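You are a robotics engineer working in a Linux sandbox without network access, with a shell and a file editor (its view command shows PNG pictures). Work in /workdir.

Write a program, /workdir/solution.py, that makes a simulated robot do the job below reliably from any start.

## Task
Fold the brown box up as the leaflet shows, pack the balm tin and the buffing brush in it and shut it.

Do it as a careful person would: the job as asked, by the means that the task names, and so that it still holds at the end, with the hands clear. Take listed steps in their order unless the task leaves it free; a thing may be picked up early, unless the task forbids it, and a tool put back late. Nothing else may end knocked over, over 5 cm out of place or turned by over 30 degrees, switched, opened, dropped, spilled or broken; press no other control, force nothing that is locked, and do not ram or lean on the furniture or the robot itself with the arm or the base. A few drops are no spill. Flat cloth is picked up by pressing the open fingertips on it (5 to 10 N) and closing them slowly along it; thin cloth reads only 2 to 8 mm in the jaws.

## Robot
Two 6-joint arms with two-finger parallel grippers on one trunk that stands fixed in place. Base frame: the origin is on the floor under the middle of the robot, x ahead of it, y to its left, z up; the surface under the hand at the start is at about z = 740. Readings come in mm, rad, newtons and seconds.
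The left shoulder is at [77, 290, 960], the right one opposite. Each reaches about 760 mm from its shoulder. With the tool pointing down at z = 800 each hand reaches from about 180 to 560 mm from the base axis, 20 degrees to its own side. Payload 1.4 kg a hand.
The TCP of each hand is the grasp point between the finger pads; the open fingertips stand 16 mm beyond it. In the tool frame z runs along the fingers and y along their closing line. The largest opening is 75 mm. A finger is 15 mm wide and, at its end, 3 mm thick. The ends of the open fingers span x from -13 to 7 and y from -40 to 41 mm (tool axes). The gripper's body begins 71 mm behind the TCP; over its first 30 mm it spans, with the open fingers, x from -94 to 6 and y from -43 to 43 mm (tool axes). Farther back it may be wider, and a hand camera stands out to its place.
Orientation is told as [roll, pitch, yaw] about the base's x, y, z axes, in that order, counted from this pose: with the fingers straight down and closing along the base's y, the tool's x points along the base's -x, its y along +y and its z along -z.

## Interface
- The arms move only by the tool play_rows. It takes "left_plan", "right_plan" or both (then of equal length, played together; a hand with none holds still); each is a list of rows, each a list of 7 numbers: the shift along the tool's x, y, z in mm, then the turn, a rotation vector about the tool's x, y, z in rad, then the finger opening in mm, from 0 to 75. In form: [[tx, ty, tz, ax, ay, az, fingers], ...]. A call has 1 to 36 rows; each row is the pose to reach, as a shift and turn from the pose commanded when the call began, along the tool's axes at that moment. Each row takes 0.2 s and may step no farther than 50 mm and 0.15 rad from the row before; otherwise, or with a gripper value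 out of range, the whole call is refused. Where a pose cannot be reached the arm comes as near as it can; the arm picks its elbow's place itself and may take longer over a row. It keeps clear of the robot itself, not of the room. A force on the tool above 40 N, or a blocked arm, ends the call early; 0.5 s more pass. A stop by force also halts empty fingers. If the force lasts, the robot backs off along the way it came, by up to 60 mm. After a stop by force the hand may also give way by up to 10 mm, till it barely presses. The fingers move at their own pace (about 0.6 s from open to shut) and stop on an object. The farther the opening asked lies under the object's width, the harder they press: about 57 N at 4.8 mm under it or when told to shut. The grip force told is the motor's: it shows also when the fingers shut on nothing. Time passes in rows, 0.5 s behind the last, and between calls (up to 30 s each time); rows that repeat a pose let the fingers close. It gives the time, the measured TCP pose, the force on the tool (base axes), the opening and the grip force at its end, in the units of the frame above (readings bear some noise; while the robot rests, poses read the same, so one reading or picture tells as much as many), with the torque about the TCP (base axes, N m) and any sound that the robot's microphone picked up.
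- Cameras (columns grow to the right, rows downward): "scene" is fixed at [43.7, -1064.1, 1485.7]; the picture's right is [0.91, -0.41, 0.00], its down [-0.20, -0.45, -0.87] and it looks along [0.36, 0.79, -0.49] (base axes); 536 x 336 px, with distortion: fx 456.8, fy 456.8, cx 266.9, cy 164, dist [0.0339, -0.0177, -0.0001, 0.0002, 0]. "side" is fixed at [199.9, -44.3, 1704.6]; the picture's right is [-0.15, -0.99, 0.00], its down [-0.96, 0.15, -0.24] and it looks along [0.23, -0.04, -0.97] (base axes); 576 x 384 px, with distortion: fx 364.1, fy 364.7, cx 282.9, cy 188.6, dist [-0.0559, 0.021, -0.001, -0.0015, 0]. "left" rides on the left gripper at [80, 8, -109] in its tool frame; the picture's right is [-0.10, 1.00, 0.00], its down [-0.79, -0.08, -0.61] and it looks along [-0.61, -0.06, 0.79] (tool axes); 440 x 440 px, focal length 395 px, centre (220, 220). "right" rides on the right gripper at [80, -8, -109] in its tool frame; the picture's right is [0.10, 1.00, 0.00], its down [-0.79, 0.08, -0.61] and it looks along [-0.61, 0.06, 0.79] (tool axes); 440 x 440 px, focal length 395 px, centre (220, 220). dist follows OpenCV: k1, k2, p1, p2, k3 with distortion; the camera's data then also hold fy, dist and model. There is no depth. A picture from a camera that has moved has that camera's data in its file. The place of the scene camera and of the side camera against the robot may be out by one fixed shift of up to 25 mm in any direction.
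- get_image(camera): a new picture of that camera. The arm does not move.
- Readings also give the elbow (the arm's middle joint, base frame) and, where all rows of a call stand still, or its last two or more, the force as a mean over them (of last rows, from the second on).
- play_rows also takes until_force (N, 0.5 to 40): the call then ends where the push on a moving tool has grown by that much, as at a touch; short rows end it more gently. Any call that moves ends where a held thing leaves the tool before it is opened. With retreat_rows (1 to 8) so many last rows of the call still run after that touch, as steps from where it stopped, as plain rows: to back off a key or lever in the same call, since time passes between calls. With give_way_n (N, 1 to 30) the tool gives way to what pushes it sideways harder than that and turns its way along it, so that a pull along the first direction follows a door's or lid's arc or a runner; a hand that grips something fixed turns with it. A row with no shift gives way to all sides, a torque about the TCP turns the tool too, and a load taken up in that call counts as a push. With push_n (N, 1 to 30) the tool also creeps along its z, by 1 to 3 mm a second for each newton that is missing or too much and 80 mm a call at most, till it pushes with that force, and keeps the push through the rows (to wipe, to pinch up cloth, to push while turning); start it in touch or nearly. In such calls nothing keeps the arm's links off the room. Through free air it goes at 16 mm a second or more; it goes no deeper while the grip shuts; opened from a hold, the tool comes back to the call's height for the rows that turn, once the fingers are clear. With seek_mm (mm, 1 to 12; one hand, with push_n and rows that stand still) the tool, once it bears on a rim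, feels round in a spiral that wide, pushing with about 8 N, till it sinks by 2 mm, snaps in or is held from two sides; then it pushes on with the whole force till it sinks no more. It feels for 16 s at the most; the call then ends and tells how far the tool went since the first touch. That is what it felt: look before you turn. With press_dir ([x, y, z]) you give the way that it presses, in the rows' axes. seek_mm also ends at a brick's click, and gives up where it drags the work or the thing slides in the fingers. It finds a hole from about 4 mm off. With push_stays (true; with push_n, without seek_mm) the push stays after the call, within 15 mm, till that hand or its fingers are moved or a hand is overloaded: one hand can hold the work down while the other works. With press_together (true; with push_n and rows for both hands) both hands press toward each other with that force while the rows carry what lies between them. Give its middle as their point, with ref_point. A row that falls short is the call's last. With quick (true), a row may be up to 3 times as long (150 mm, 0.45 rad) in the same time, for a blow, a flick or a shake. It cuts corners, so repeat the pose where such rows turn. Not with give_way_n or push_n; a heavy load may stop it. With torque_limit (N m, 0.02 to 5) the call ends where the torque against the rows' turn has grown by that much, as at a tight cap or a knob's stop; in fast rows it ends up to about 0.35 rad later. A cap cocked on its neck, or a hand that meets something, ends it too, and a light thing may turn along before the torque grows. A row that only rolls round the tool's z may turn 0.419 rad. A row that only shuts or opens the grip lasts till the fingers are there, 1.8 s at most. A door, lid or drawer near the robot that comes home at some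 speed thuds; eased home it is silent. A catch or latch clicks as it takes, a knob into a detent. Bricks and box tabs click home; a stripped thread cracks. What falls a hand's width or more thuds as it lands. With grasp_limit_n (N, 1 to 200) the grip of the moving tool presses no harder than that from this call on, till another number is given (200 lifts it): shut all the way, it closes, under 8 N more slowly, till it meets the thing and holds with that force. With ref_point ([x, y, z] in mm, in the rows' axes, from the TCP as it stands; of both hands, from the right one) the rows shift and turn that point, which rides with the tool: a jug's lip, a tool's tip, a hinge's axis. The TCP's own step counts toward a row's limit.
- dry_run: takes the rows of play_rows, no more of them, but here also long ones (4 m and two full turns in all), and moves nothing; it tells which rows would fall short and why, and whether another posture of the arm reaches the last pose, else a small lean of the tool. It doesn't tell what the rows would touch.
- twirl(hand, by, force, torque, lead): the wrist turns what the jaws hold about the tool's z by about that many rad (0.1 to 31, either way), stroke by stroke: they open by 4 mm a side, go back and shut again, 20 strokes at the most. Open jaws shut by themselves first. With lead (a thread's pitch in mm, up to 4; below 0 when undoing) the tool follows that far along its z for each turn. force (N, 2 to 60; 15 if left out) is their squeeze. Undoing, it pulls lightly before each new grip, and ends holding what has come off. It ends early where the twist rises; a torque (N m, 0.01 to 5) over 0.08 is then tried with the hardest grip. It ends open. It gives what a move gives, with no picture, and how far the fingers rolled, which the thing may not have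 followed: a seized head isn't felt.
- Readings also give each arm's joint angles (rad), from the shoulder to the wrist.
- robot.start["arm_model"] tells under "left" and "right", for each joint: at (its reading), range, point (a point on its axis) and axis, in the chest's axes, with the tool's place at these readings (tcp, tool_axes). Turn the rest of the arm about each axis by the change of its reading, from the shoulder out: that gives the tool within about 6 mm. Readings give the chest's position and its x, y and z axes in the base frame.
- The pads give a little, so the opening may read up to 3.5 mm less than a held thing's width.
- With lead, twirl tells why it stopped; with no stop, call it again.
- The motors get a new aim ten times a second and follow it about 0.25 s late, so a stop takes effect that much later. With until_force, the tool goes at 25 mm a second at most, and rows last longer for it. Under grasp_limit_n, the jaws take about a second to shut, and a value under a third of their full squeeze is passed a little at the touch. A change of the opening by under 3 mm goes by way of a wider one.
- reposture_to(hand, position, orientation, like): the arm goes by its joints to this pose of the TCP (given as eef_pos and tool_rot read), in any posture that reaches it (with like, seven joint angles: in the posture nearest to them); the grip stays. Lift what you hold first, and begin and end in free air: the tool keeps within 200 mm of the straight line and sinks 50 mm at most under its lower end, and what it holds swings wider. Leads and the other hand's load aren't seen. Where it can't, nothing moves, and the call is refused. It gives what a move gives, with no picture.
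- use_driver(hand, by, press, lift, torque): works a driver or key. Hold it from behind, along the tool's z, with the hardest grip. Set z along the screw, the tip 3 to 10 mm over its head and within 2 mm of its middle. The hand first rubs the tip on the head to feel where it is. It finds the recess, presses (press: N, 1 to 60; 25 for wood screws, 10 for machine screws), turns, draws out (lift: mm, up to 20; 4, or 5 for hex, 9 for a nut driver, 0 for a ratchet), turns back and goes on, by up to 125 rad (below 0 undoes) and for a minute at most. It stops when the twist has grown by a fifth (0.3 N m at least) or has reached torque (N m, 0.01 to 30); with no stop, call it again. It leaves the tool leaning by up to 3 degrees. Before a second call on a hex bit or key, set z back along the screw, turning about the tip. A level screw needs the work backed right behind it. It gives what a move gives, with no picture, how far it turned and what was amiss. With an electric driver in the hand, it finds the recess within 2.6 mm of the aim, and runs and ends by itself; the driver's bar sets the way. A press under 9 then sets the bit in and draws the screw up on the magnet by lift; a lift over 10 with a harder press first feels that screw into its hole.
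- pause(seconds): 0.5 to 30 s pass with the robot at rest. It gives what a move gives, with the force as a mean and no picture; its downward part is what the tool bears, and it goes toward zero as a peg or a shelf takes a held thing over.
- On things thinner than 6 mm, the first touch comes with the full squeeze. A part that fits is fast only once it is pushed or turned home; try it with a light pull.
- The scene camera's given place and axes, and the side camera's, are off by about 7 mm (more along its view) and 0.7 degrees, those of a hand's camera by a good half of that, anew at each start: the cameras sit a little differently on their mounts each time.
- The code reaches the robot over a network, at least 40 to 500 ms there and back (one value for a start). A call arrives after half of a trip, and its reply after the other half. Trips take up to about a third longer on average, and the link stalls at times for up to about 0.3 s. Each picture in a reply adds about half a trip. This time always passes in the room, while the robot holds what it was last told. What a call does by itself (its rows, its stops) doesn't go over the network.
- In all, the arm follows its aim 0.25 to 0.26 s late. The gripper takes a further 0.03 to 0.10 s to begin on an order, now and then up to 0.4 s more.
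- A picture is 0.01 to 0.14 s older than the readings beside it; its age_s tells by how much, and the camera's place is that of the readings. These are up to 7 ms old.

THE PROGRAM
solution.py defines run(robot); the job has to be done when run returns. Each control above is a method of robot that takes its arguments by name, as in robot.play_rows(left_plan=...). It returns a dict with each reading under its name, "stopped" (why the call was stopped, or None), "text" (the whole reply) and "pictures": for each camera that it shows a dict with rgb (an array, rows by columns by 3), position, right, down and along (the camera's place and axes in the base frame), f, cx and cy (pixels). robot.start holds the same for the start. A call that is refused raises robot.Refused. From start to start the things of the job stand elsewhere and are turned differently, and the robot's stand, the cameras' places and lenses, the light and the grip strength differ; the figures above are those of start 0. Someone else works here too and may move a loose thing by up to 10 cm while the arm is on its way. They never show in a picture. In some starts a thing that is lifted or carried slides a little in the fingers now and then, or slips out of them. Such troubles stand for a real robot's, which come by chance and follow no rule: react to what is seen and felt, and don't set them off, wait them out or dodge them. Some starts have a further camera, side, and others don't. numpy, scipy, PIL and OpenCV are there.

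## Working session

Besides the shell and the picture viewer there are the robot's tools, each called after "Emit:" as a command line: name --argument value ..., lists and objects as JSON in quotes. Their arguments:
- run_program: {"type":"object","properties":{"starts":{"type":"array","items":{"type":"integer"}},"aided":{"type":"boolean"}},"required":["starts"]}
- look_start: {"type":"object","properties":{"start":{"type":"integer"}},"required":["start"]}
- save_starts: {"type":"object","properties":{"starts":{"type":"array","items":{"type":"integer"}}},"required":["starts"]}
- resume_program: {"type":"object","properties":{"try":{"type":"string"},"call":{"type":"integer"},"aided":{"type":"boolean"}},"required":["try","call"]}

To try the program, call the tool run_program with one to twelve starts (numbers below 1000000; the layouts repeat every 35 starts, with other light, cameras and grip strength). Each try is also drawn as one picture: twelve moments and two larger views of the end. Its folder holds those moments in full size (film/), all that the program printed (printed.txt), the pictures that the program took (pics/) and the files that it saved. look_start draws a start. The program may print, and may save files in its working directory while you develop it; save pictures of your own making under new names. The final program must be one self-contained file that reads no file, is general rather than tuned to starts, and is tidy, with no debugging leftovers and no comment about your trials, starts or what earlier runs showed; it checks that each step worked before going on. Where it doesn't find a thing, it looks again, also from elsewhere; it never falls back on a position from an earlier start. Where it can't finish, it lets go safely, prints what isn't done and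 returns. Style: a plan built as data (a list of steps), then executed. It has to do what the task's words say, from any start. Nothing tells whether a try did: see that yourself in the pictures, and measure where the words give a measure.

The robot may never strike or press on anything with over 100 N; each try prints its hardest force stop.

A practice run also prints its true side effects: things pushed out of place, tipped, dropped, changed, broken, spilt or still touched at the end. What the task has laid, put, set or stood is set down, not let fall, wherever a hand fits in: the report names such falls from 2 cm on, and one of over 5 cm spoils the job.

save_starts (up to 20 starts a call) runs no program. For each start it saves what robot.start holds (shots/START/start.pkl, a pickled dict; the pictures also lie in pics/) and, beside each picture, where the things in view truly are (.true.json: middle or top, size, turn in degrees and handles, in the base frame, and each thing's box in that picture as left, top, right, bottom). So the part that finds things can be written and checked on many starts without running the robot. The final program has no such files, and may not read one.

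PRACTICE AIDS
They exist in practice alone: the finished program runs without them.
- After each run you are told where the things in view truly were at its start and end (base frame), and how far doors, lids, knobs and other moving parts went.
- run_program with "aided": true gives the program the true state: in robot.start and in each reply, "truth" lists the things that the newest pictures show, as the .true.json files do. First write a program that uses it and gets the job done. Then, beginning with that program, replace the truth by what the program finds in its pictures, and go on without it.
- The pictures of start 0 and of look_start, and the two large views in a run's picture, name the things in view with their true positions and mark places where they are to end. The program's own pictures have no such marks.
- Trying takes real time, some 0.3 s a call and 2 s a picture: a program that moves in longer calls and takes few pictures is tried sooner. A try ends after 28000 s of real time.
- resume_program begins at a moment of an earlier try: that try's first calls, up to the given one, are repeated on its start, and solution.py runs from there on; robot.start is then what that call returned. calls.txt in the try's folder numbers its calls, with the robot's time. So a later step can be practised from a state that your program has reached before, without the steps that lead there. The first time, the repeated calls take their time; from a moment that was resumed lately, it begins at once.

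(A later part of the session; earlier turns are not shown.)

```bash
cd /workdir; cat src/c_box.py src/e_moves.py
```

```text
# ---------------------------------------------------------------- the box

CARD, BOX_HEIGHT = 3., 46.
DOUBLE_WALL = -68.      # the middle of the front wall, once it is rolled over


class Panel:
    """A panel of the flat blank. In the box's axes x runs across and y towards the lid."""

    def __init__(self, parent, hinge, outward, outline):
        self.parent = parent
        self.hinge = vec(*hinge, CARD / 2)
        self.outward = vec(*outward, 0)
        self.along = np.cross(self.outward, UP)
        self.outline = np.c_[outline, np.full(len(outline), CARD / 2)]
        x, y = self.outline[:, :2].T
        if x @ np.roll(y, -1) < y @ np.roll(x, -1):
            self.outline = self.outline[::-1]
        self.length = ((self.outline - self.hinge) @ self.outward).max()

    def turned(self, angle):
        c, s = cos_sin(angle)
        out = self.outward
        return np.outer(self.along, self.along) + np.outer(c * out + s * UP, out) + np.outer(c * UP - s * out, UP)


def symmetric(*half):
    return list(half) + [(-x, y) for x, y in half[::-1]]


def blank_panels():
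    panels = {
        'base': Panel(None, (0, 0), (0, 1), symmetric((91.5, -71.5), (91.5, 71.5))),
        'front wall': Panel('base', (0, -71.5), (0, -1), symmetric((92.5, -71.5), (93.3, -114.5))),
        'wall top': Panel('front wall', (0, -114.5), (0, -1), symmetric((88.6, -114.5), (88.8, -121.3))),
        'inner wall': Panel('wall top', (0, -121.3), (0, -1), symmetric((88.8, -121.3), (86.1, -162.8))),
        'back wall': Panel('base', (0, 71.5), (0, 1), symmetric((91.8, 71.5), (91.9, 114.6))),
        'lid': Panel('back wall', (0, 114.6), (0, 1), symmetric((87, 114.6), (87, 247.5))),
        'flap': Panel('lid', (0, 247.5), (0, 1), symmetric((83.3, 247.5), (70.9, 284.1)))}
    for name, s in (('right', 1), ('left', -1)):
        def mirrored(*outline):
            return [(s * x, y) for x, y in outline]
        side = name + ' side'
        panels[side] = Panel('base', (91.5 * s, 0), (s, 0), mirrored((91.5, -68), (135, -68), (135, 68), (91.5, 68)))
        panels[name + ' front ear'] = Panel(side, (114 * s, -68), (0, -1), mirrored(
            (94.8, -68), (94.8, -124.5), (122.8, -124.5), (133, -103.9), (132.8, -68)))
        panels[name + ' back ear'] = Panel(side, (114 * s, 68), (0, 1), mirrored(
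            (94.8, 68), (94.8, 119.5), (123.1, 119.5), (133.1, 99), (132.9, 68)))
        panels[name + ' wing'] = Panel('lid', (87 * s, 194), (s, 0), mirrored(
            (87, 120.1), (99.7, 125.5), (111.1, 138.6), (122.6, 159.7), (122.6, 229), (87, 242.5)))
        panels[name + ' tab'] = Panel('inner wall', (50 * s, -162.8), (0, -1), mirrored(
            (33, -162.8), (34, -165.8), (66, -165.8), (67, -162.8)))
    return panels


PANELS = blank_panels()
CREASES = [name for name in PANELS if name != 'base' and 'tab' not in name]
SIDES, WINGS = ('right side', 'left side'), ('right wing', 'left wing')
FRONT_EARS, BACK_EARS = ('right front ear', 'left front ear'), ('right back ear', 'left back ear')
OUTER_CREASES = [name for name in CREASES if 'ear' not in name]


def inside(outline, points, slack=0.):
    """Which points lie within a convex outline that runs anticlockwise."""
    a = outline[:, :2]
    d = unit(np.roll(a, -1, 0) - a)
    w = points[..., None, :2] - a
    return (d[:, 0] * w[..., 1] - d[:, 1] * w[..., 0] > -slack).all(-1)


def panel_points(panel, spacing):
    """Points spread over a panel and along its rim."""
    low, high = panel.outline.min(0), panel.outline.max(0)
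    spread = grid(np.arange(low[0], high[0], spacing), np.arange(low[1], high[1], spacing), [CARD / 2]).reshape(-1, 3)
    rim = [np.linspace(a, b, int(norm(b - a) / spacing) + 1, endpoint=False)
           for a, b in zip(panel.outline, np.roll(panel.outline, -1, 0))]
    return np.vstack(rim + [spread[inside(panel.outline, spread, -spacing / 3)]])


PANEL_POINTS = {name: panel_points(panel, 12.) for name, panel in PANELS.items()}


def creases(name, angle):
    """The inner wall bends at both edges of the wall's top."""
    return {'wall top': angle / 2, name: angle / 2} if name == 'inner wall' else {name: angle}


def hangs_on(name, parents):
    return name is not None and (name in parents or hangs_on(PANELS[name].parent, parents))


class Placed:
    """Something that stands on the table at a place (x, y, yaw)."""

    place = None

    @property
    def origin(self):
        return vec(*self.place[:2], TABLE)

    @property
    def axes(self):
        return about(2, self.place[2])

    def to_world(self, points):
        return points @ self.axes.T + self.origin

    def to_own(self, points):
        return (points - self.origin) @ self.axes

    def place_of(self, own):
        """The place on the table of something that lies at a place in this thing's axes."""
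        return vec(*self.to_world(own)[:2], self.place[2] + own[2])

    def at(self, place):
        moved = copy.copy(self)
        moved.place = np.array(place, float)
        return moved


class Box(Placed):
    """The box's place and the angle of each crease in degrees."""

    def __init__(self, place, angles=None):
        self.place = np.array(place, float)
        self.angles = {name: 0. for name in PANELS}
        self.angles.update(angles or {})

    def bent(self, angles):
        return Box(self.place, {**self.angles, **angles})

    def relaxed(self):
        """The table keeps all but the ears from bending backwards."""
        return self.bent({name: max(self.angles[name], 0.) for name in OUTER_CREASES})

    def bend(self, name):
        return sum(self.angles[crease] for crease in creases(name, 0))

    def folds(self):
        """For each panel the rotation and shift that take it from the flat blank to where it is now."""
        folds = {None: (np.eye(3), np.zeros(3))}
        for name, panel in PANELS.items():
            rotation, shift = folds[panel.parent]
            own = panel.turned(self.angles[name])
            folds[name] = rotation @ own, shift + rotation @ (panel.hinge - own @ panel.hinge)
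        return folds

    def point(self, name, flat):
        rotation, shift = self.folds()[name]
        return np.asarray(flat, float) @ rotation.T + shift

    def cloud(self, without=()):
        """Points all over the card in the box's axes, less the named panels and what hangs on them."""
        folds = self.folds()
        return np.vstack([points @ folds[name][0].T + folds[name][1]
                          for name, points in PANEL_POINTS.items() if not hangs_on(name, without)])


class Item(Placed):
    """A thing to pack: a block, or a disc if it is as wide as long."""

    def __init__(self, name, size):
        self.name, self.size = name, vec(*size)
        self.round = size[0] == size[1]
        self.packed = False

    def outline(self, count=24):
        c, s = cos_sin(np.arange(count) * 360 / count)
        power = 1 if self.round else .25
        return np.c_[np.sign(c) * abs(c) ** power, np.sign(s) * abs(s) ** power, 0 * c] * self.size / 2

    def cloud(self):
        rim = self.outline()
        return np.vstack([rim * shrink + height * self.size[2] * UP
                          for shrink, height in ((1, 0), (1, .5), (1, 1), (.5, 1))])
# ---------------------------------------------------------------- how the fingers meet the card

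PITCHES = (0, 12, -12, 25, -25, 38, -38)
FLIPS = (1, -1)
LID_HELD = 57.          # degrees: the wings are in the box by then, and the flap still well above it
SLOPES = (35, 46, 57)   # degrees, of a hand that takes a low panel; a flatter one would meet the table


def rest_after(angle):
    """Where a crease springs back to, once it has been held at this angle for some seconds."""
    return .63 * angle - 5


def lowest_corner(axes, gap):
    """Height of the lowest corner of the fingers' ends above their middle."""
    return -5.2 * abs(axes[2, 0]) - (gap / 2 + 3) * abs(axes[2, 1])


def leaning(degrees, azimuth):
    """The rotation that leans an upright hand so far."""
    return turn(about(2, np.radians(azimuth)) @ EY * np.radians(degrees))


def across_box(pitch, flip, tilt=0.):
    """Fingers that close along the box's y, pitched along the creases and tilted to point towards the lid."""
    return about(0, np.radians(tilt)) @ about(1, np.radians(pitch)) @ tool_axes(-UP, flip * EY)


class Pinch:
    """One finger stands on the card beside the crease; the other squeezes the panel's edge and rolls it up."""

    def __init__(self, name, pitch, flip, along):
        panel = PANELS[name]
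        extra = 3.4 if name == 'inner wall' else 0.
        self.out, self.length = panel.outward, panel.length + extra
        self.hinge = panel.hinge - extra * self.out + along * panel.along
        self.level = turn(self.out * np.radians(pitch)) @ tool_axes(-UP, flip * self.out)
        self.roll_axis = panel.along
        self.top = 60. if extra else 52.

    def way(self, anchor, gap, roll, opening):
        """The inner finger stands so far inside the crease, and the closing line rises by roll."""
        spin = turn(self.roll_axis * np.radians(roll))
        half = spin @ self.out * gap / 2
        foot = self.hinge - anchor * self.out + UP * (CARD / 2 - lowest_corner(self.level, 0))
        return Way(foot + half + 3 * UP * max(0., cos_sin(roll)[1]), spin @ self.level, opening, offset=-half)

    def start(self, angle):
        """Open, with the outer finger just beyond the panel's edge."""
        way = self.way(75 - self.length * cos_sin(angle)[0] - 7, 75, -2.6, 75)
        way.offset = 0 * UP
        return way

    def rolled(self, anchor, angle, begun_at=0.):
        c, s = cos_sin(angle)
        out, up = self.length * c + 1.5 * s + anchor, self.length * s - 1.5 * c - 1.5
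        depth = max(0., self.length * cos_sin(begun_at)[1] - 2)
        gap = np.sqrt(max(out ** 2 + up ** 2 - depth ** 2, 1.))
        return self.way(anchor, gap, np.degrees(np.arctan2(up, out) - np.arctan2(depth, gap)), 0)


class Grip:
    """The fingers take a panel by its free edge. On a low panel they come in steeper, with one finger along the
    table, and turn the panel into line as they shut."""

    DEPTH = 14.

    def __init__(self, box, name, pitch, flip, along=0., slope=0.):
        self.name, self.panel, self.edge, self.slope = name, PANELS[name], PANELS[name].outward, slope
        self.level = about(2, np.radians(pitch)) @ tool_axes(-self.edge, flip * UP)
        self.depth = self.DEPTH
        if slope:
            axes = turn(self.panel.along * np.radians(slope)) @ self.level
            under = self.panel.length * cos_sin(box.bend(name))[1] + lowest_corner(axes, 0) - 1
            self.depth = min(under / cos_sin(slope)[1], self.DEPTH + 2)
        self.spot = self.panel.hinge + (self.panel.length - self.depth) * self.edge + along * self.panel.along
        self.cost = (abs(pitch) * .006 + abs(along) * .004 + max(slope - SLOPES[0], 0) * .012
                     + max(self.DEPTH - 2 - self.depth, 0) * .05)

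    def way(self, box, angle=None, gap=0., off=1.5):
        """On the panel, or so far off its edge, with the panel as it is or at the angle."""
        box = box if angle is None else box.bent(creases(self.name, angle))
        rotation, shift = box.folds()[self.name]
        return Way(rotation @ (self.spot + off * self.edge) + shift, rotation @ self.level, gap)

    def lowest(self, box):
        return max(self.slope, box.bend(self.name)) if self.slope else box.bend(self.name)

    def wedged(self, box, angle, spare=0.):
        """With the panel at this angle: the lower finger at its edge, and the upper one so far from touching it."""
        low, high = (box.bent(creases(self.name, a)) for a in (angle, self.lowest(box)))
        edge = self.spot + self.depth * self.edge
        skew = self.depth * np.tan(np.radians(self.lowest(box) - angle)) + spare
        shift = low.point(self.name, edge) - high.point(self.name, edge) + high.folds()[self.name][0][:, 2] * skew / 2
        return self.way(high).moved(shift, CARD + skew)

    def open_ways(self, box):
        """Before the edge, close to it, and astride the panel."""
        low = self.lowest(box) > box.bend(self.name)
        if low:
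            astride = self.wedged(box, box.bend(self.name), 18.)
            astride = astride.moved(self.edge * 6 / cos_sin(self.slope)[1], round(astride.gap))
        else:
            astride = self.way(box, gap=26., off=0.)
        return [astride.back(40), astride.back(self.depth / 2 + 2 + 15 * (not low)), astride]

    def closing_ways(self, box):
        """From astride the panel until the fingers are shut on it."""
        angle, shut = box.bend(self.name), self.way(box, self.lowest(box))
        if self.lowest(box) == angle:
            return [shut] * 4
        ways = [self.open_ways(box)[-1], self.wedged(box, angle, 8.), self.wedged(box, angle), shut]
        return blended(ways)[1:] + [shut] * 3


def edge_grips(box, name, pitches, alongs):
    slopes = [0] + [slope for slope in SLOPES if slope > box.bend(name) + 1]
    return [Grip(box, name, *how) for how in itertools.product(pitches, FLIPS, alongs, slopes[-len(SLOPES):])]


class EarGrip(Grip):
    """The fingers come down on an ear's upper edge."""

    def __init__(self, box, name, pitch, flip):
        super().__init__(box, name, pitch, flip)
        self.edge = PANELS[self.panel.parent].outward
        self.spot = self.panel.hinge + 32 * self.panel.outward + 3 * self.edge
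        self.level = about(2, np.radians(pitch)) @ tool_axes(-self.edge, flip * UP)


def pressing_ways(spots, height, tilts=(0, 25, 42, 52)):
    """Shut fingers that stand on the spots, leaning and rolled every way; each with its lean in degrees."""
    for tilt in tilts:
        for azimuth, roll in itertools.product(range(0, 360, 45) if tilt else [0], range(0, 360, 90)):
            axes = leaning(tilt, azimuth) @ about(2, np.radians(roll)) @ HAND_DOWN
            for x, y in spots:
                yield Way(vec(x, y, height - lowest_corner(axes, 0)), axes, 0.), tilt


def grasps(item):
    """Ways to hold an item, in its own axes; each with its lean in degrees."""
    for tilt, flip in itertools.product((0, 15, -15, 30, -30, 42, -42, 54, -54), FLIPS[:1] if item.round else FLIPS):
        axes = across_box(tilt, flip)
        yield Way(vec(0, 0, 19) + 10 * axes[:, 2], axes, 75.), abs(tilt)


def fork(finger, axes, gap, side, force=0 * UP):
    """Fingers that close across the box, with one of them at a point and the other to this side of it in y."""
    across = axes[:, 1] * np.sign(axes[1, 1]) * side
    return Way(finger + gap / 2 * across - UP * lowest_corner(axes, -6), axes, gap, force)


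def outside_of(box, name, along, reach, off=0.):
    """A point so far off the outside of a panel, and so far from its crease."""
    panel = PANELS[name]
    return box.point(name, vec(along, panel.hinge[1], -off) + reach * panel.outward)


def roll_over_ways(box, pitch, flip, along):
    """The leading finger scoops the inner wall up, unless it stands. The other then stands the front wall up from
    outside, and stays against it while the leading one carries the inner wall over and down to the floor."""
    front, bend = min(box.bend('front wall'), 85), min(box.bend('inner wall'), 120)
    if front < 30:
        ways = [fork(vec(along, y, 2), across_box(pitch, flip, 45), 0., -1) for y in (-174, -153)]
        shapes = [(12, 18, None), (32, 30, None), (54, 38, 38), (72, 44, 30), (85, 52, 12), (85, 75, 1), (85, 95, 0)]
    else:
        ways, level = [], 168 - front
        shapes = [(front, part, 18) for part in np.linspace(min(bend, level) - 28, level, 6)]
        shapes += [(part, 168 - part, 0) for part in np.linspace(front, 85, 4)] + [(85, 100, 0)]
    for front, bend, behind in shapes + [(85, 120, 0), (85, 138, 0)]:
        top = min(.6 * bend, 85)
        shape = box.bent({'front wall': front, 'wall top': top, 'inner wall': bend - top})
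        finger = outside_of(shape, 'inner wall', along, 26)
        tilt = min(45, np.interp(front + bend, (140, 160, 180, 203, 223), (45, 40, 28, 16, 8)) + (85 - front) * .8)
        c, s = cos_sin(front)
        within = (finger - PANELS['front wall'].hinge) @ vec(0, s, c) + CARD
        gap = 0. if behind is None else min(within / cos_sin(tilt + front - 90)[0] + behind, 70.)
        ways.append(fork(finger, across_box(pitch, flip, tilt), gap, -1, -UP * np.interp(bend, (60, 110), (0, 4))))
    return ways + [fork(vec(along, y, z), across_box(pitch, flip), gap, -1, -push * UP)
                   for y, z, gap, push in ((-48, 16, 27., 3), (-49, 11, 26., 3), (-61, 11, 14., 2))]


def blended(ways):
    """More waypoints between these, so that the opening changes in step with the rest; by 3 mm at the least."""
    fine = ways[:1]
    for a, b in zip(ways, ways[1:]):
        count, spin = max(int(abs(b.gap - a.gap) / 3.2), 1), turn_vector(b.axes @ a.axes.T)
        fine += [Way(a.tip + (b.tip - a.tip) * t, turn(spin * t) @ a.axes, a.gap + (b.gap - a.gap) * t,
                     a.force + (b.force - a.force) * t) for t in np.arange(1, count + 1) / count]
    return fine


def on_front_wall(tilt, flip, along, pitch=0., gap=75.):
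    """Both fingers stand on top of the double wall; the hand leans away from the lid by tilt."""
    axes = about(0, np.radians(tilt)) @ about(1, np.radians(pitch)) @ tool_axes(-UP, flip * EX)
    return Way(vec(along, -67 + tilt / 16, BOX_HEIGHT + 1 - lowest_corner(axes, gap)), axes, gap)


def lid_raising_ways(box, axes, along):
    """The leading finger lifts the lid and stands the back wall up. The other then takes over behind the wall."""
    back_now, lid_now = box.bend('back wall'), box.bend('lid')
    fingers = [outside_of(box, 'lid', along, reach, 14) for reach in (158, 112)]
    for finger in fingers:
        finger[2] = max(fingers[1][2], 4 - lowest_corner(axes, 0))
    ways = [Way(finger, axes, 0.) for finger in fingers]
    for back, lid, reach, force in ((45, 8, 112, 1), (58, 15, 92, 1), (68, 22, 68, 2), (76, 28, 50, 3)):
        shape = box.bent({'back wall': max(back, back_now), 'lid': max(lid, lid_now)})
        ways.append(Way(outside_of(shape, 'lid', along, reach, 3), axes, 0., force * shape.folds()['lid'][0][:, 2]))
    gap = min(75., round(40 / abs(axes[2, 1])))
    reach = gap * abs(axes[1, 1]) - CARD
    holding = vec(along, 71.5 - reach, BOX_HEIGHT + reach * np.tan(np.radians(90 - LID_HELD)))
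    return ways + [fork(finger, axes, opening, 1, -3 * EY) for finger, opening in (
        (vec(along, 56, 84), 0.), (vec(along, 54, 82), 75.), (vec(along, 50, 70), 75.), (holding, gap))]


def tucking_ways(box, pitch, flip, along):
    """One finger takes the lid down, while the other bends the flap in far enough to pass the front wall."""
    ways = []
    for lid, flap, reach, off, tilt, push in (
            (LID_HELD, 0, 26, 12, 0, 0), (LID_HELD + 1, 0, 26, 2, 0, 0), (61, 92, 26, 0, 14, 2),
            (65, 112, 26, 0, 24, 4), (70, 122, 26, 0, 28, 4), (75, 122, 24, 0, 26, 4), (80, 118, 14, 0, 16, 4)):
        shape = box.bent({'back wall': 90, 'lid': lid, 'flap': max(flap, min(box.bend('flap'), 75))})
        finger = outside_of(shape, 'flap', along, reach, off)
        axes = across_box(pitch, flip, tilt)
        normal = -shape.folds()['lid'][0][:, 2]
        gap = (outside_of(shape, 'lid', along, 0, off) - finger) @ normal / (flip * axes[:, 1] @ normal)
        ways.append(fork(finger, axes, min(gap, 75.), 1, push * EY))
    upright = across_box(pitch, flip)
    return ([ways[0].moved(40 * UP)] + ways
            + [fork(vec(along, -34, z), upright, 52., -1, -push * UP) for z, push in ((60, 1), (BOX_HEIGHT, 5))])
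```

```bash
cd /workdir; cat src/d_arm.py src/g_plan.py
```

```text
# ---------------------------------------------------------------- moving the arms


class Way:
    """A waypoint of the fingers' ends: place, tool axes, opening, and the force they are to exert at an offset."""

    def __init__(self, tip, axes, gap, force=0 * UP, offset=0 * UP):
        self.tip, self.axes, self.gap, self.force, self.offset = tip, axes, gap, force, offset

    def moved(self, shift=0 * UP, gap=None, force=0 * UP):
        return Way(self.tip + shift, self.axes, self.gap if gap is None else gap, force, self.offset)

    def back(self, distance, gap=None):
        return self.moved(-distance * self.axes[:, 2], gap)

    def on(self, thing):
        """From a thing's axes into the world's."""
        axes = thing.axes
        return Way(thing.to_world(self.tip), axes @ self.axes, self.gap, axes @ self.force, axes @ self.offset)

    def seen_from(self, thing):
        return Way(thing.to_own(self.tip), thing.axes.T @ self.axes, self.gap)

    def balls(self, hand):
        balls = tool_balls(hand, self.gap)
        return self.tip + (balls[:, :3] - TIP) @ self.axes.T, balls[:, 3]


def subdivided(start, rows, step):
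    """Rows of (TCP, axes, opening), with more put in so that none is longer than step mm."""
    tcp, axes = start
    fine = []
    for goal, goal_axes, gap in rows:
        spin = turn_vector(goal_axes @ axes.T)
        count = int(max(norm(goal - tcp) / step, norm(spin) / .14)) + 1
        fine += [(tcp + (goal - tcp) * t, turn(spin * t) @ axes, gap) for t in np.arange(1, count + 1) / count]
        tcp, axes = goal, goal_axes
    return fine


def camera_pose(picture):
    axes = np.c_[picture['right'], picture['down'], picture['along']]
    return vec(*picture['position']), Rotation.from_matrix(axes).as_matrix()


class Arm:
    def __init__(self, link, name):
        self.link, self.name = link, name
        self.cal = CAL_MEAN.copy()
        self.aim = self.reading()
        self.aim_gap = min(self.gap, 75.)
        position, axes = camera_pose(link.reply['pictures'].get(name) or link.picture(name))
        self.mount = (position - self.aim[0]) @ self.aim[1], self.aim[1].T @ axes

    def read(self, what):
        return np.array(self.link.reply[f'{self.name}_{what}'], float)

    def reading(self):
        return self.read('eef_pos'), Rotation.from_euler('xyz', self.read('tool_rot')).as_matrix() @ HAND_DOWN

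    @property
    def gap(self):
        return float(self.read('finger_gap'))

    @property
    def force(self):
        return self.read('contact_force')

    @property
    def q(self):
        return self.nearest_posture(*self.reading())

    def nearest_posture(self, tcp, axes):
        """A pose is told more finely than the joints' angles, but only these tell the posture for sure."""
        q, told = solve(self.name, tcp, axes), self.read('joint angles')[[0, 1, 3, 4, 5, 6]]
        return q if abs(q - told).max() < .1 else told

    def now(self):
        tcp, axes = true_pose(self.name, self.cal, self.q)
        return Way(tcp + axes @ TIP, axes, self.aim_gap)

    def posture_behind(self, position, axes):
        """The joint readings that go with a camera pose as the robot tells it."""
        axes = axes @ self.mount[1].T
        return self.nearest_posture(position - axes @ self.mount[0], axes)

    def true_mount(self, cal):
        return self.mount[0] + cal[6:9], turn(cal[9:12] / 1000) @ self.mount[1]

    def true_camera(self, q, cal):
        (tcp, axes), (position, own) = true_pose(self.name, cal, q), self.true_mount(cal)
        return tcp + axes @ position, axes @ own

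    def balls(self):
        """Balls that fill the whole arm as it stands."""
        centres, radii, points = arm_balls(self.name, true_angles(self.name, self.cal, self.q), round(self.gap))
        return np.vstack([centres, np.linspace(points[1], points[2], 6)]), np.r_[radii, [45] * 6]

    def posture(self, way):
        """The joint angles to ask for, so that the fingers truly get to the waypoint and exert its force."""
        goal = way.tip - way.axes @ TIP
        tcp, axes = goal, way.axes
        for _ in range(3):
            q = solve(self.name, tcp, axes)
            if joint_room(q) < -.08:
                raise Trouble(f'a place is out of the {self.name} arm\'s reach')
            true_tcp, true_axes = true_pose(self.name, self.cal, q)
            tcp, axes = tcp + goal - true_tcp, way.axes @ true_axes.T @ axes
        _, _, points, joint_axes = chain(self.name, q)
        torque = (joint_axes * np.cross(way.tip + way.offset - points, way.force)).sum(1) / 1000
        return np.clip(q + torque * (1 / STIFFNESS + FLEX), Q_LOW + .002, Q_HIGH - .002)

    def play(self, rows, carrying=False, **options):
        """Runs rows of (TCP, axes, opening). Card that slips from between the fingers ends them only when carrying."""
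        slips = 0
        while rows:
            rows = subdivided(self.aim, rows, 46.)
            part = rows[:36]
            tcp, axes = self.aim
            plan = [[*(axes.T @ (p - tcp)), *turn_vector(axes.T @ r), gap] for p, r, gap in part]
            reply = self.link.call('play_rows', **{self.name + '_plan': np.array(plan, float).tolist()}, **options)
            self.aim, self.aim_gap = part[-1][:2], part[-1][2]
            slipped = re.search(r'row (\d+).*held thing left', reply['stopped'] or '')
            short = re.search('.*short by.*', reply['text'])
            if reply['stopped'] or short and norm(self.reading()[0] - self.aim[0]) > 25:
                self.aim, self.aim_gap = self.reading(), min(self.gap, 75.)
                slips += 1
                if carrying or not slipped or slips > 15:
                    raise Trouble(f'the {self.name} arm stopped ({reply["stopped"] or short[0]})')
            rows = rows[int(slipped[1]) - 1 if slipped else 36:]

    def follow(self, ways, step=30., **options):
        """Goes straight from waypoint to waypoint, by at most step mm a row."""
        rows = [(*chain(self.name, self.posture(way))[:2], way.gap) for way in ways]
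        self.play(subdivided(self.aim, rows, step), **options)

    def track(self, ways, step=8., most=10.):
        """Goes from waypoint to waypoint, and makes up at each for what friction or a load left the hand short."""
        extra = 0 * UP
        for way in ways:
            self.follow([way.moved(extra, force=way.force)] * 2, step)
            extra = np.clip(extra + way.tip - self.now().tip, -most, most)

    def swing(self, postures, gap, **options):
        """Goes from posture to posture by the joints."""
        rows = []
        for a, b in zip(postures, postures[1:]):
            for count in range(1, 200):
                tcp, axes = chain(self.name, np.linspace(a, b, count + 1))[:2]
                spin = turn_vector(axes[1:] @ np.swapaxes(axes[:-1], 1, 2))
                if norm(np.diff(tcp, axis=0)).max() < 42 and norm(spin).max() < .135:
                    break
            rows += [(p, r, gap) for p, r in zip(tcp[1:], axes[1:])]
        self.play(rows, **options)

    def grip(self, gap, rows=3, **options):
        self.play([(*self.aim, gap)] * rows, **options)

    def settle(self):
        """In free air: counts further moves from where the hand has got to."""
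        self.aim = self.reading()

    def downward(self, force):
        """The options of a call that keeps pressing straight down. The arm's give makes it aim a little askew."""
        _, _, points, joint_axes = chain(self.name, self.q)
        levers = np.cross(joint_axes, self.now().tip - points)
        give = unit(-(levers[:, 2] / STIFFNESS) @ levers)
        return dict(push_n=-force * give[2], press_dir=(self.aim[1].T @ give).tolist())

    def hover(self, way, step=10., **options):
        """In free air: gets to a waypoint, and creeps on while friction leaves the hand aside of it."""
        for _ in range(4):
            self.follow([way] * 2, step, **options)
            self.settle()
            if norm((self.now().tip - way.tip) * vec(1, 1, .6)) < 2.5:
                break

    def land(self, way, force):
        """Sets the fingers down from just above, and presses."""
        self.hover(way.moved(8 * UP))
        self.follow([way.moved(3 * UP), way.moved(force=-UP * 3), way.moved(force=-UP * force * .5)])
        self.grip(way.gap, 8, **self.downward(force))

    def unload(self):
        """Stays in place, but stops pressing on whatever the hand bears on."""
        self.settle()
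        if norm(self.force) > 9:
            way = self.now()
            self.follow([way.moved(force=self.force * part) for part in (.3, .6, .85)], step=10)
            self.settle()

    def rise(self, height):
        """Takes the hand up from whatever it bears on: straight, as far as the joints allow."""
        self.unload()
        way = self.now()
        ways = [way.moved(part * UP) for part in np.arange(height, 0, -12)[::-1]]
        ways = list(itertools.takewhile(lambda up: joint_room(solve_tip(self.name, up.tip, up.axes)) > 0, ways))
        self.follow(ways, step=13)
        self.settle()
        rest = height - 12 * len(ways)
        for out in (0, -30, -60, 30) if rest > 0 else ():
            if joint_room(raised(self.q, rest, out)) > -.01:
                self.swing([self.q, raised(self.q, rest, out)], way.gap)
                self.settle()
                break


class Link:
    """The robot, its latest reply, and the number of clicks heard."""

    def __init__(self, robot):
        self.robot, self.reply = robot, robot.start
        self.clicks = 0

    def call(self, control, **arguments):
        try:
            self.reply = getattr(self.robot, control)(**arguments)
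        except self.robot.Refused as refusal:
            raise Trouble(f'{control} was refused: {refusal}') from None
        self.clicks += sum(line.count('click') for line in self.reply['text'].splitlines() if 'heard' in line)
        return self.reply

    def wait(self, seconds):
        self.call('pause', seconds=seconds)

    def picture(self, camera):
        return self.robot.get_image(camera=camera)['pictures'][camera]


# ---------------------------------------------------------------- choosing hands, postures and the box's place

ENOUGH = .2     # of scores: 0 is at some limit, 1 is well clear of all
HOVER = 50.     # from this height a hand comes down to hold the card


class Move:
    """One way for a hand to do its part: key waypoints, the points that need table under them, and details."""

    def __init__(self, how, keys, cost=0., feet=((0, 0),), limit=1.):
        self.how, self.keys, self.cost, self.limit = how, keys, cost, limit
        self.feet = np.array([vec(*foot[:2], 0) for foot in feet])


def clear_moves(hand, moves, cloud, margin=2.):
    """The moves whose hand keeps off the table and off the points, the fingers' ends aside."""
    tree = cKDTree(np.vstack([cloud[cloud[:, 2] > 2 * CARD], -999 * UP]))
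    kept = []
    for move in moves:
        centres, radii = (np.array(part) for part in zip(*(key.balls(hand) for key in move.keys)))
        if ((centres[..., 2] - radii)[:, :-2].min() > margin
                and (tree.query(centres, distance_upper_bound=60)[0] - radii).min() > margin):
            kept.append(move)
    return kept


class Moves:
    """A hand's moves for one purpose, rated together for many places of the thing they belong to."""

    def __init__(self, arm, moves):
        self.arm, self.hand, self.moves = arm, arm.name, moves
        self.tips = np.array([[key.tip for key in move.keys] for move in moves])
        self.axes = np.array([[key.axes for key in move.keys] for move in moves])
        self.feet = np.array([move.feet for move in moves])
        self.costs, self.limits = np.array([(move.cost, move.limit) for move in moves]).T
        self.gap = max(key.gap for key in moves[0].keys)

    def balls(self):
        balls = tool_balls(self.hand, self.gap)
        return self.tips[:, :, None] + (balls[:, :3] - TIP) @ np.swapaxes(self.axes, -1, -2), balls[:, 3]

    def rate(self, room, places):
        """Scores [place, move] and postures [place, move, key, 6]."""
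        tips, axes = on_places(places, self.tips), about(2, places[:, 2, None, None]) @ self.axes
        readings = rough_readings(self.hand, self.arm.cal, tips, axes)
        scores = np.minimum.reduce([(joint_room(readings).min(-1) - .01) / .24,
                                    np.nan_to_num(readings[..., 2].min(-1) - Q_LOW[2] - .1) / .55,
                                    room.on_top(on_places(places, self.feet)).min(-1) / 25,
                                    np.broadcast_to(self.limits, tips.shape[:2])])
        reached = scores > 0
        q = np.full(readings.shape, np.nan)
        if reached.any():
            q[reached] = solve_tip(self.hand, tips[reached], axes[reached])
            q = np.where(np.isnan(q), readings, q)
            centres, radii, points = arm_balls(self.hand, q[reached], self.gap)
            wrist = (centres[..., :ARM_BALLS, 2] - radii[:ARM_BALLS]).min(-1) - TABLE - 20
            clearance = np.minimum.reduce([body_room(centres, radii, points) + 6, wrist,
                                           room.clearance(centres, radii) - 2])
            scores[reached] = np.minimum(scores[reached], clearance.min(-1) / 25)
        return scores, q


class Choice:
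    def __init__(self, score, value, arm=None, move=None, aids=()):
        self.score, self.value, self.arm, self.move, self.aids = score, value, arm, move, aids


class Team:
    """The moves of the working hand and, for each duty of the other, its moves and the keys during which it lasts."""

    def __init__(self, arm, helper, moves, duties=()):
        self.usable = bool(moves) and all(aids for aids, _ in duties)
        if not self.usable:
            return
        self.work = Moves(arm, moves)
        self.duties = []
        centres, radii = self.work.balls()
        for aids, during in duties:
            aid = Moves(helper, aids)
            aid_centres, aid_radii = aid.balls()
            apart = [np.minimum(mutual_room(aid_centres[:, 0], aid_radii, own.reshape(-1, 3), np.tile(radii, len(own))),
                                mutual_room(aid_centres[:, -1, None], aid_radii, own[[0, -1]], radii).min(1))
                     for own in centres[:, during]]
            self.duties.append((aid, during, self.apart_score(np.array(apart))))

    @staticmethod
    def apart_score(clearance):
        return np.minimum((clearance - 4) / 24, 1)

    def choices(self, room, places, tries):
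        """The best choice for each place."""
        scores, q = self.work.rate(room, places)
        best = [Choice(-1., -1.)] * len(places)
        hopeful = np.flatnonzero(scores.max(1) > 0)
        if not len(hopeful):
            return best
        rated = [aid.rate(room, places[hopeful]) for aid, _, _ in self.duties]
        for row, place in enumerate(hopeful):
            pairs = [np.minimum(apart, aid_scores[row]) for (_, _, apart), (aid_scores, _) in zip(self.duties, rated)]
            values = np.minimum.reduce([scores[place]] + [pair.max(1) for pair in pairs]) - self.work.costs
            for move in np.argsort(-values)[:tries]:
                if values[move] <= max(best[place].value, -.3):
                    break
                score, cost, aids = scores[place, move], self.work.costs[move], []
                for (aid, during, _), pair, (_, aid_q) in zip(self.duties, pairs, rated):
                    few = np.argsort(aid.costs - pair[move])[:3 * tries]
                    own = arm_balls(self.work.hand, q[place, move, during], self.work.gap)
                    others = arm_balls(aid.hand, aid_q[row, few][:, [0, -1], None], aid.gap)
                    apart = np.nan_to_num(mutual_room(*own[:2], *others[:2]), nan=-99)
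                    apart = np.minimum(apart[:, 0].min(1), apart[:, 1, [0, -1]].min(1))
                    both = np.minimum(pair[move, few], self.apart_score(apart))
                    pick = np.argmax(both - aid.costs[few])
                    score, cost = min(score, both[pick]), cost + aid.costs[few[pick]]
                    aids.append(aid.moves[few[pick]])
                if score > 0 and score - cost > best[place].value:
                    best[place] = Choice(score, score - cost, self.work.arm, self.work.moves[move], aids)
        return best


def best_choices(teams, room, places, tries=2):
    options = [[Choice(-1., -1.)] * len(places)] + [team.choices(room, places, tries) for team in teams if team.usable]
    return [max(choices, key=lambda choice: choice.value) for choices in zip(*options)]


class Routes:
    """The cheapest ways to slide the box, hold by hold, from where it is to all places of a lattice. Only a grip
    can turn it; fingers that press on it cannot."""

    STRIDE, TURNS, REGRIP = 25., 36, 500.

    def __init__(self, room, box, handles):
        self.room, self.box = room, box
        x, y, yaw = box.place
        xs, ys = x + self.STRIDE * np.arange(-20, 21), y + self.STRIDE * np.arange(-36, 37)
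        xs, ys = xs[(xs > min(200, x - 1)) & (xs < max(700, x + 1))], ys[abs(ys) < max(500, abs(y) + 1)]
        lattice = grid(xs, ys, yaw + 2 * np.pi * np.arange(self.TURNS) / self.TURNS)
        places = lattice.reshape(-1, 3)
        fit = np.concatenate([room.fit(box, part) for part in np.array_split(places, 20)])
        start = np.argmin(norm(places - box.place))
        self.least_fit = min(fit[start] - 3, 0)
        free = fit >= self.least_fit
        self.places, self.fit = places[free], fit[free]
        index = np.where(free, np.cumsum(free) - 1, -1)
        self.start, count = index[start], len(self.places)
        index = index.reshape(lattice.shape[:3])
        index = np.pad(index, ((1, 1), (1, 1), (0, 0)), constant_values=-1)
        shifts = list(itertools.product((1, 0, -1), repeat=3))[:13]
        a, b = np.tile(index.ravel(), 13), np.concatenate([np.roll(index, shift, (0, 1, 2)).ravel() for shift in shifts])
        a, b, length = (part[(a >= 0) & (b >= 0)] for part in (a, b, np.repeat(norm(shifts), index.size)))
        straight = self.places[a, 2] == self.places[b, 2]
        length *= self.STRIDE * (1 + np.maximum(15 - self.fit[b], 0) / 8)
        a, b, length, straight = np.r_[a, b], np.r_[b, a], np.r_[length, length], np.r_[straight, straight]
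        self.layers, edges = [None], [(a[:0], a[:0], length[:0])]
        for arm, move, takes in handles:
            scores = Moves(arm, [move]).rate(room, self.places)[0][:, 0]
            layer = count * len(self.layers)
            both = (scores[a] > ENOUGH) & (scores[b] > ENOUGH) & (straight | isinstance(move.how, Grip))
            edges.append((layer + a[both], layer + b[both], (length * (2 - scores[b]))[both]))
            ends = np.flatnonzero(scores > .5)
            spots = np.flatnonzero(scores > np.where(np.arange(count) == self.start, ENOUGH, .5))
            taking = Moves(arm, takes)
            scores = taking.rate(room, self.places[spots])[0]
            costs = np.where(scores > np.where(spots == self.start, ENOUGH, .5)[:, None], taking.costs, np.inf)
            here = takes[np.argmin(costs[spots == self.start].sum(0))]
            self.layers.append((arm, move, here.how))
            spots, costs = (part[np.isfinite(costs.min(1))] for part in (spots, costs.min(1)))
            edges.append((spots, layer + spots, self.REGRIP * (.5 + costs)))
            edges.append((layer + ends, ends, np.full(len(ends), self.REGRIP / 2)))
        tails, heads, weights = (np.concatenate(part) for part in zip(*edges))
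        graph = csr_matrix((weights, (tails, heads)), (count * len(self.layers),) * 2)
        costs, self.previous = dijkstra(graph, True, self.start, return_predecessors=True)
        self.costs = costs[:count]

    def first_leg(self, goal):
        """The arm, its hold and the places of the first leg on the way to the goal."""
        nodes = [goal]
        while nodes[0] != self.start:
            nodes.insert(0, self.previous[nodes[0]])
        layers, spots = np.divmod(nodes[1:], len(self.places))
        arm, move, hold = self.layers[layers[0]]
        places = self.places[spots[:np.argmax(layers == 0)]]
        places[:, 2] = self.box.place[2] + np.unwrap(places[:, 2] - self.box.place[2])
        return arm, hold, self.straightened(Moves(arm, [move]), places)

    def straightened(self, moves, places):
        for last in range(len(places) - 1, 0, -1):
            line = np.linspace(places[0], places[last], 2 * last + 1)
            if last == 1 or (self.room.fit(self.box, line).min() >= min(self.room.fit(self.box, places).min(), 10)
                             and moves.rate(self.room, line)[0].min() > 2 * ENOUGH):
                return np.vstack([line[:-1], self.straightened(moves, places[last:])])
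        return places
```

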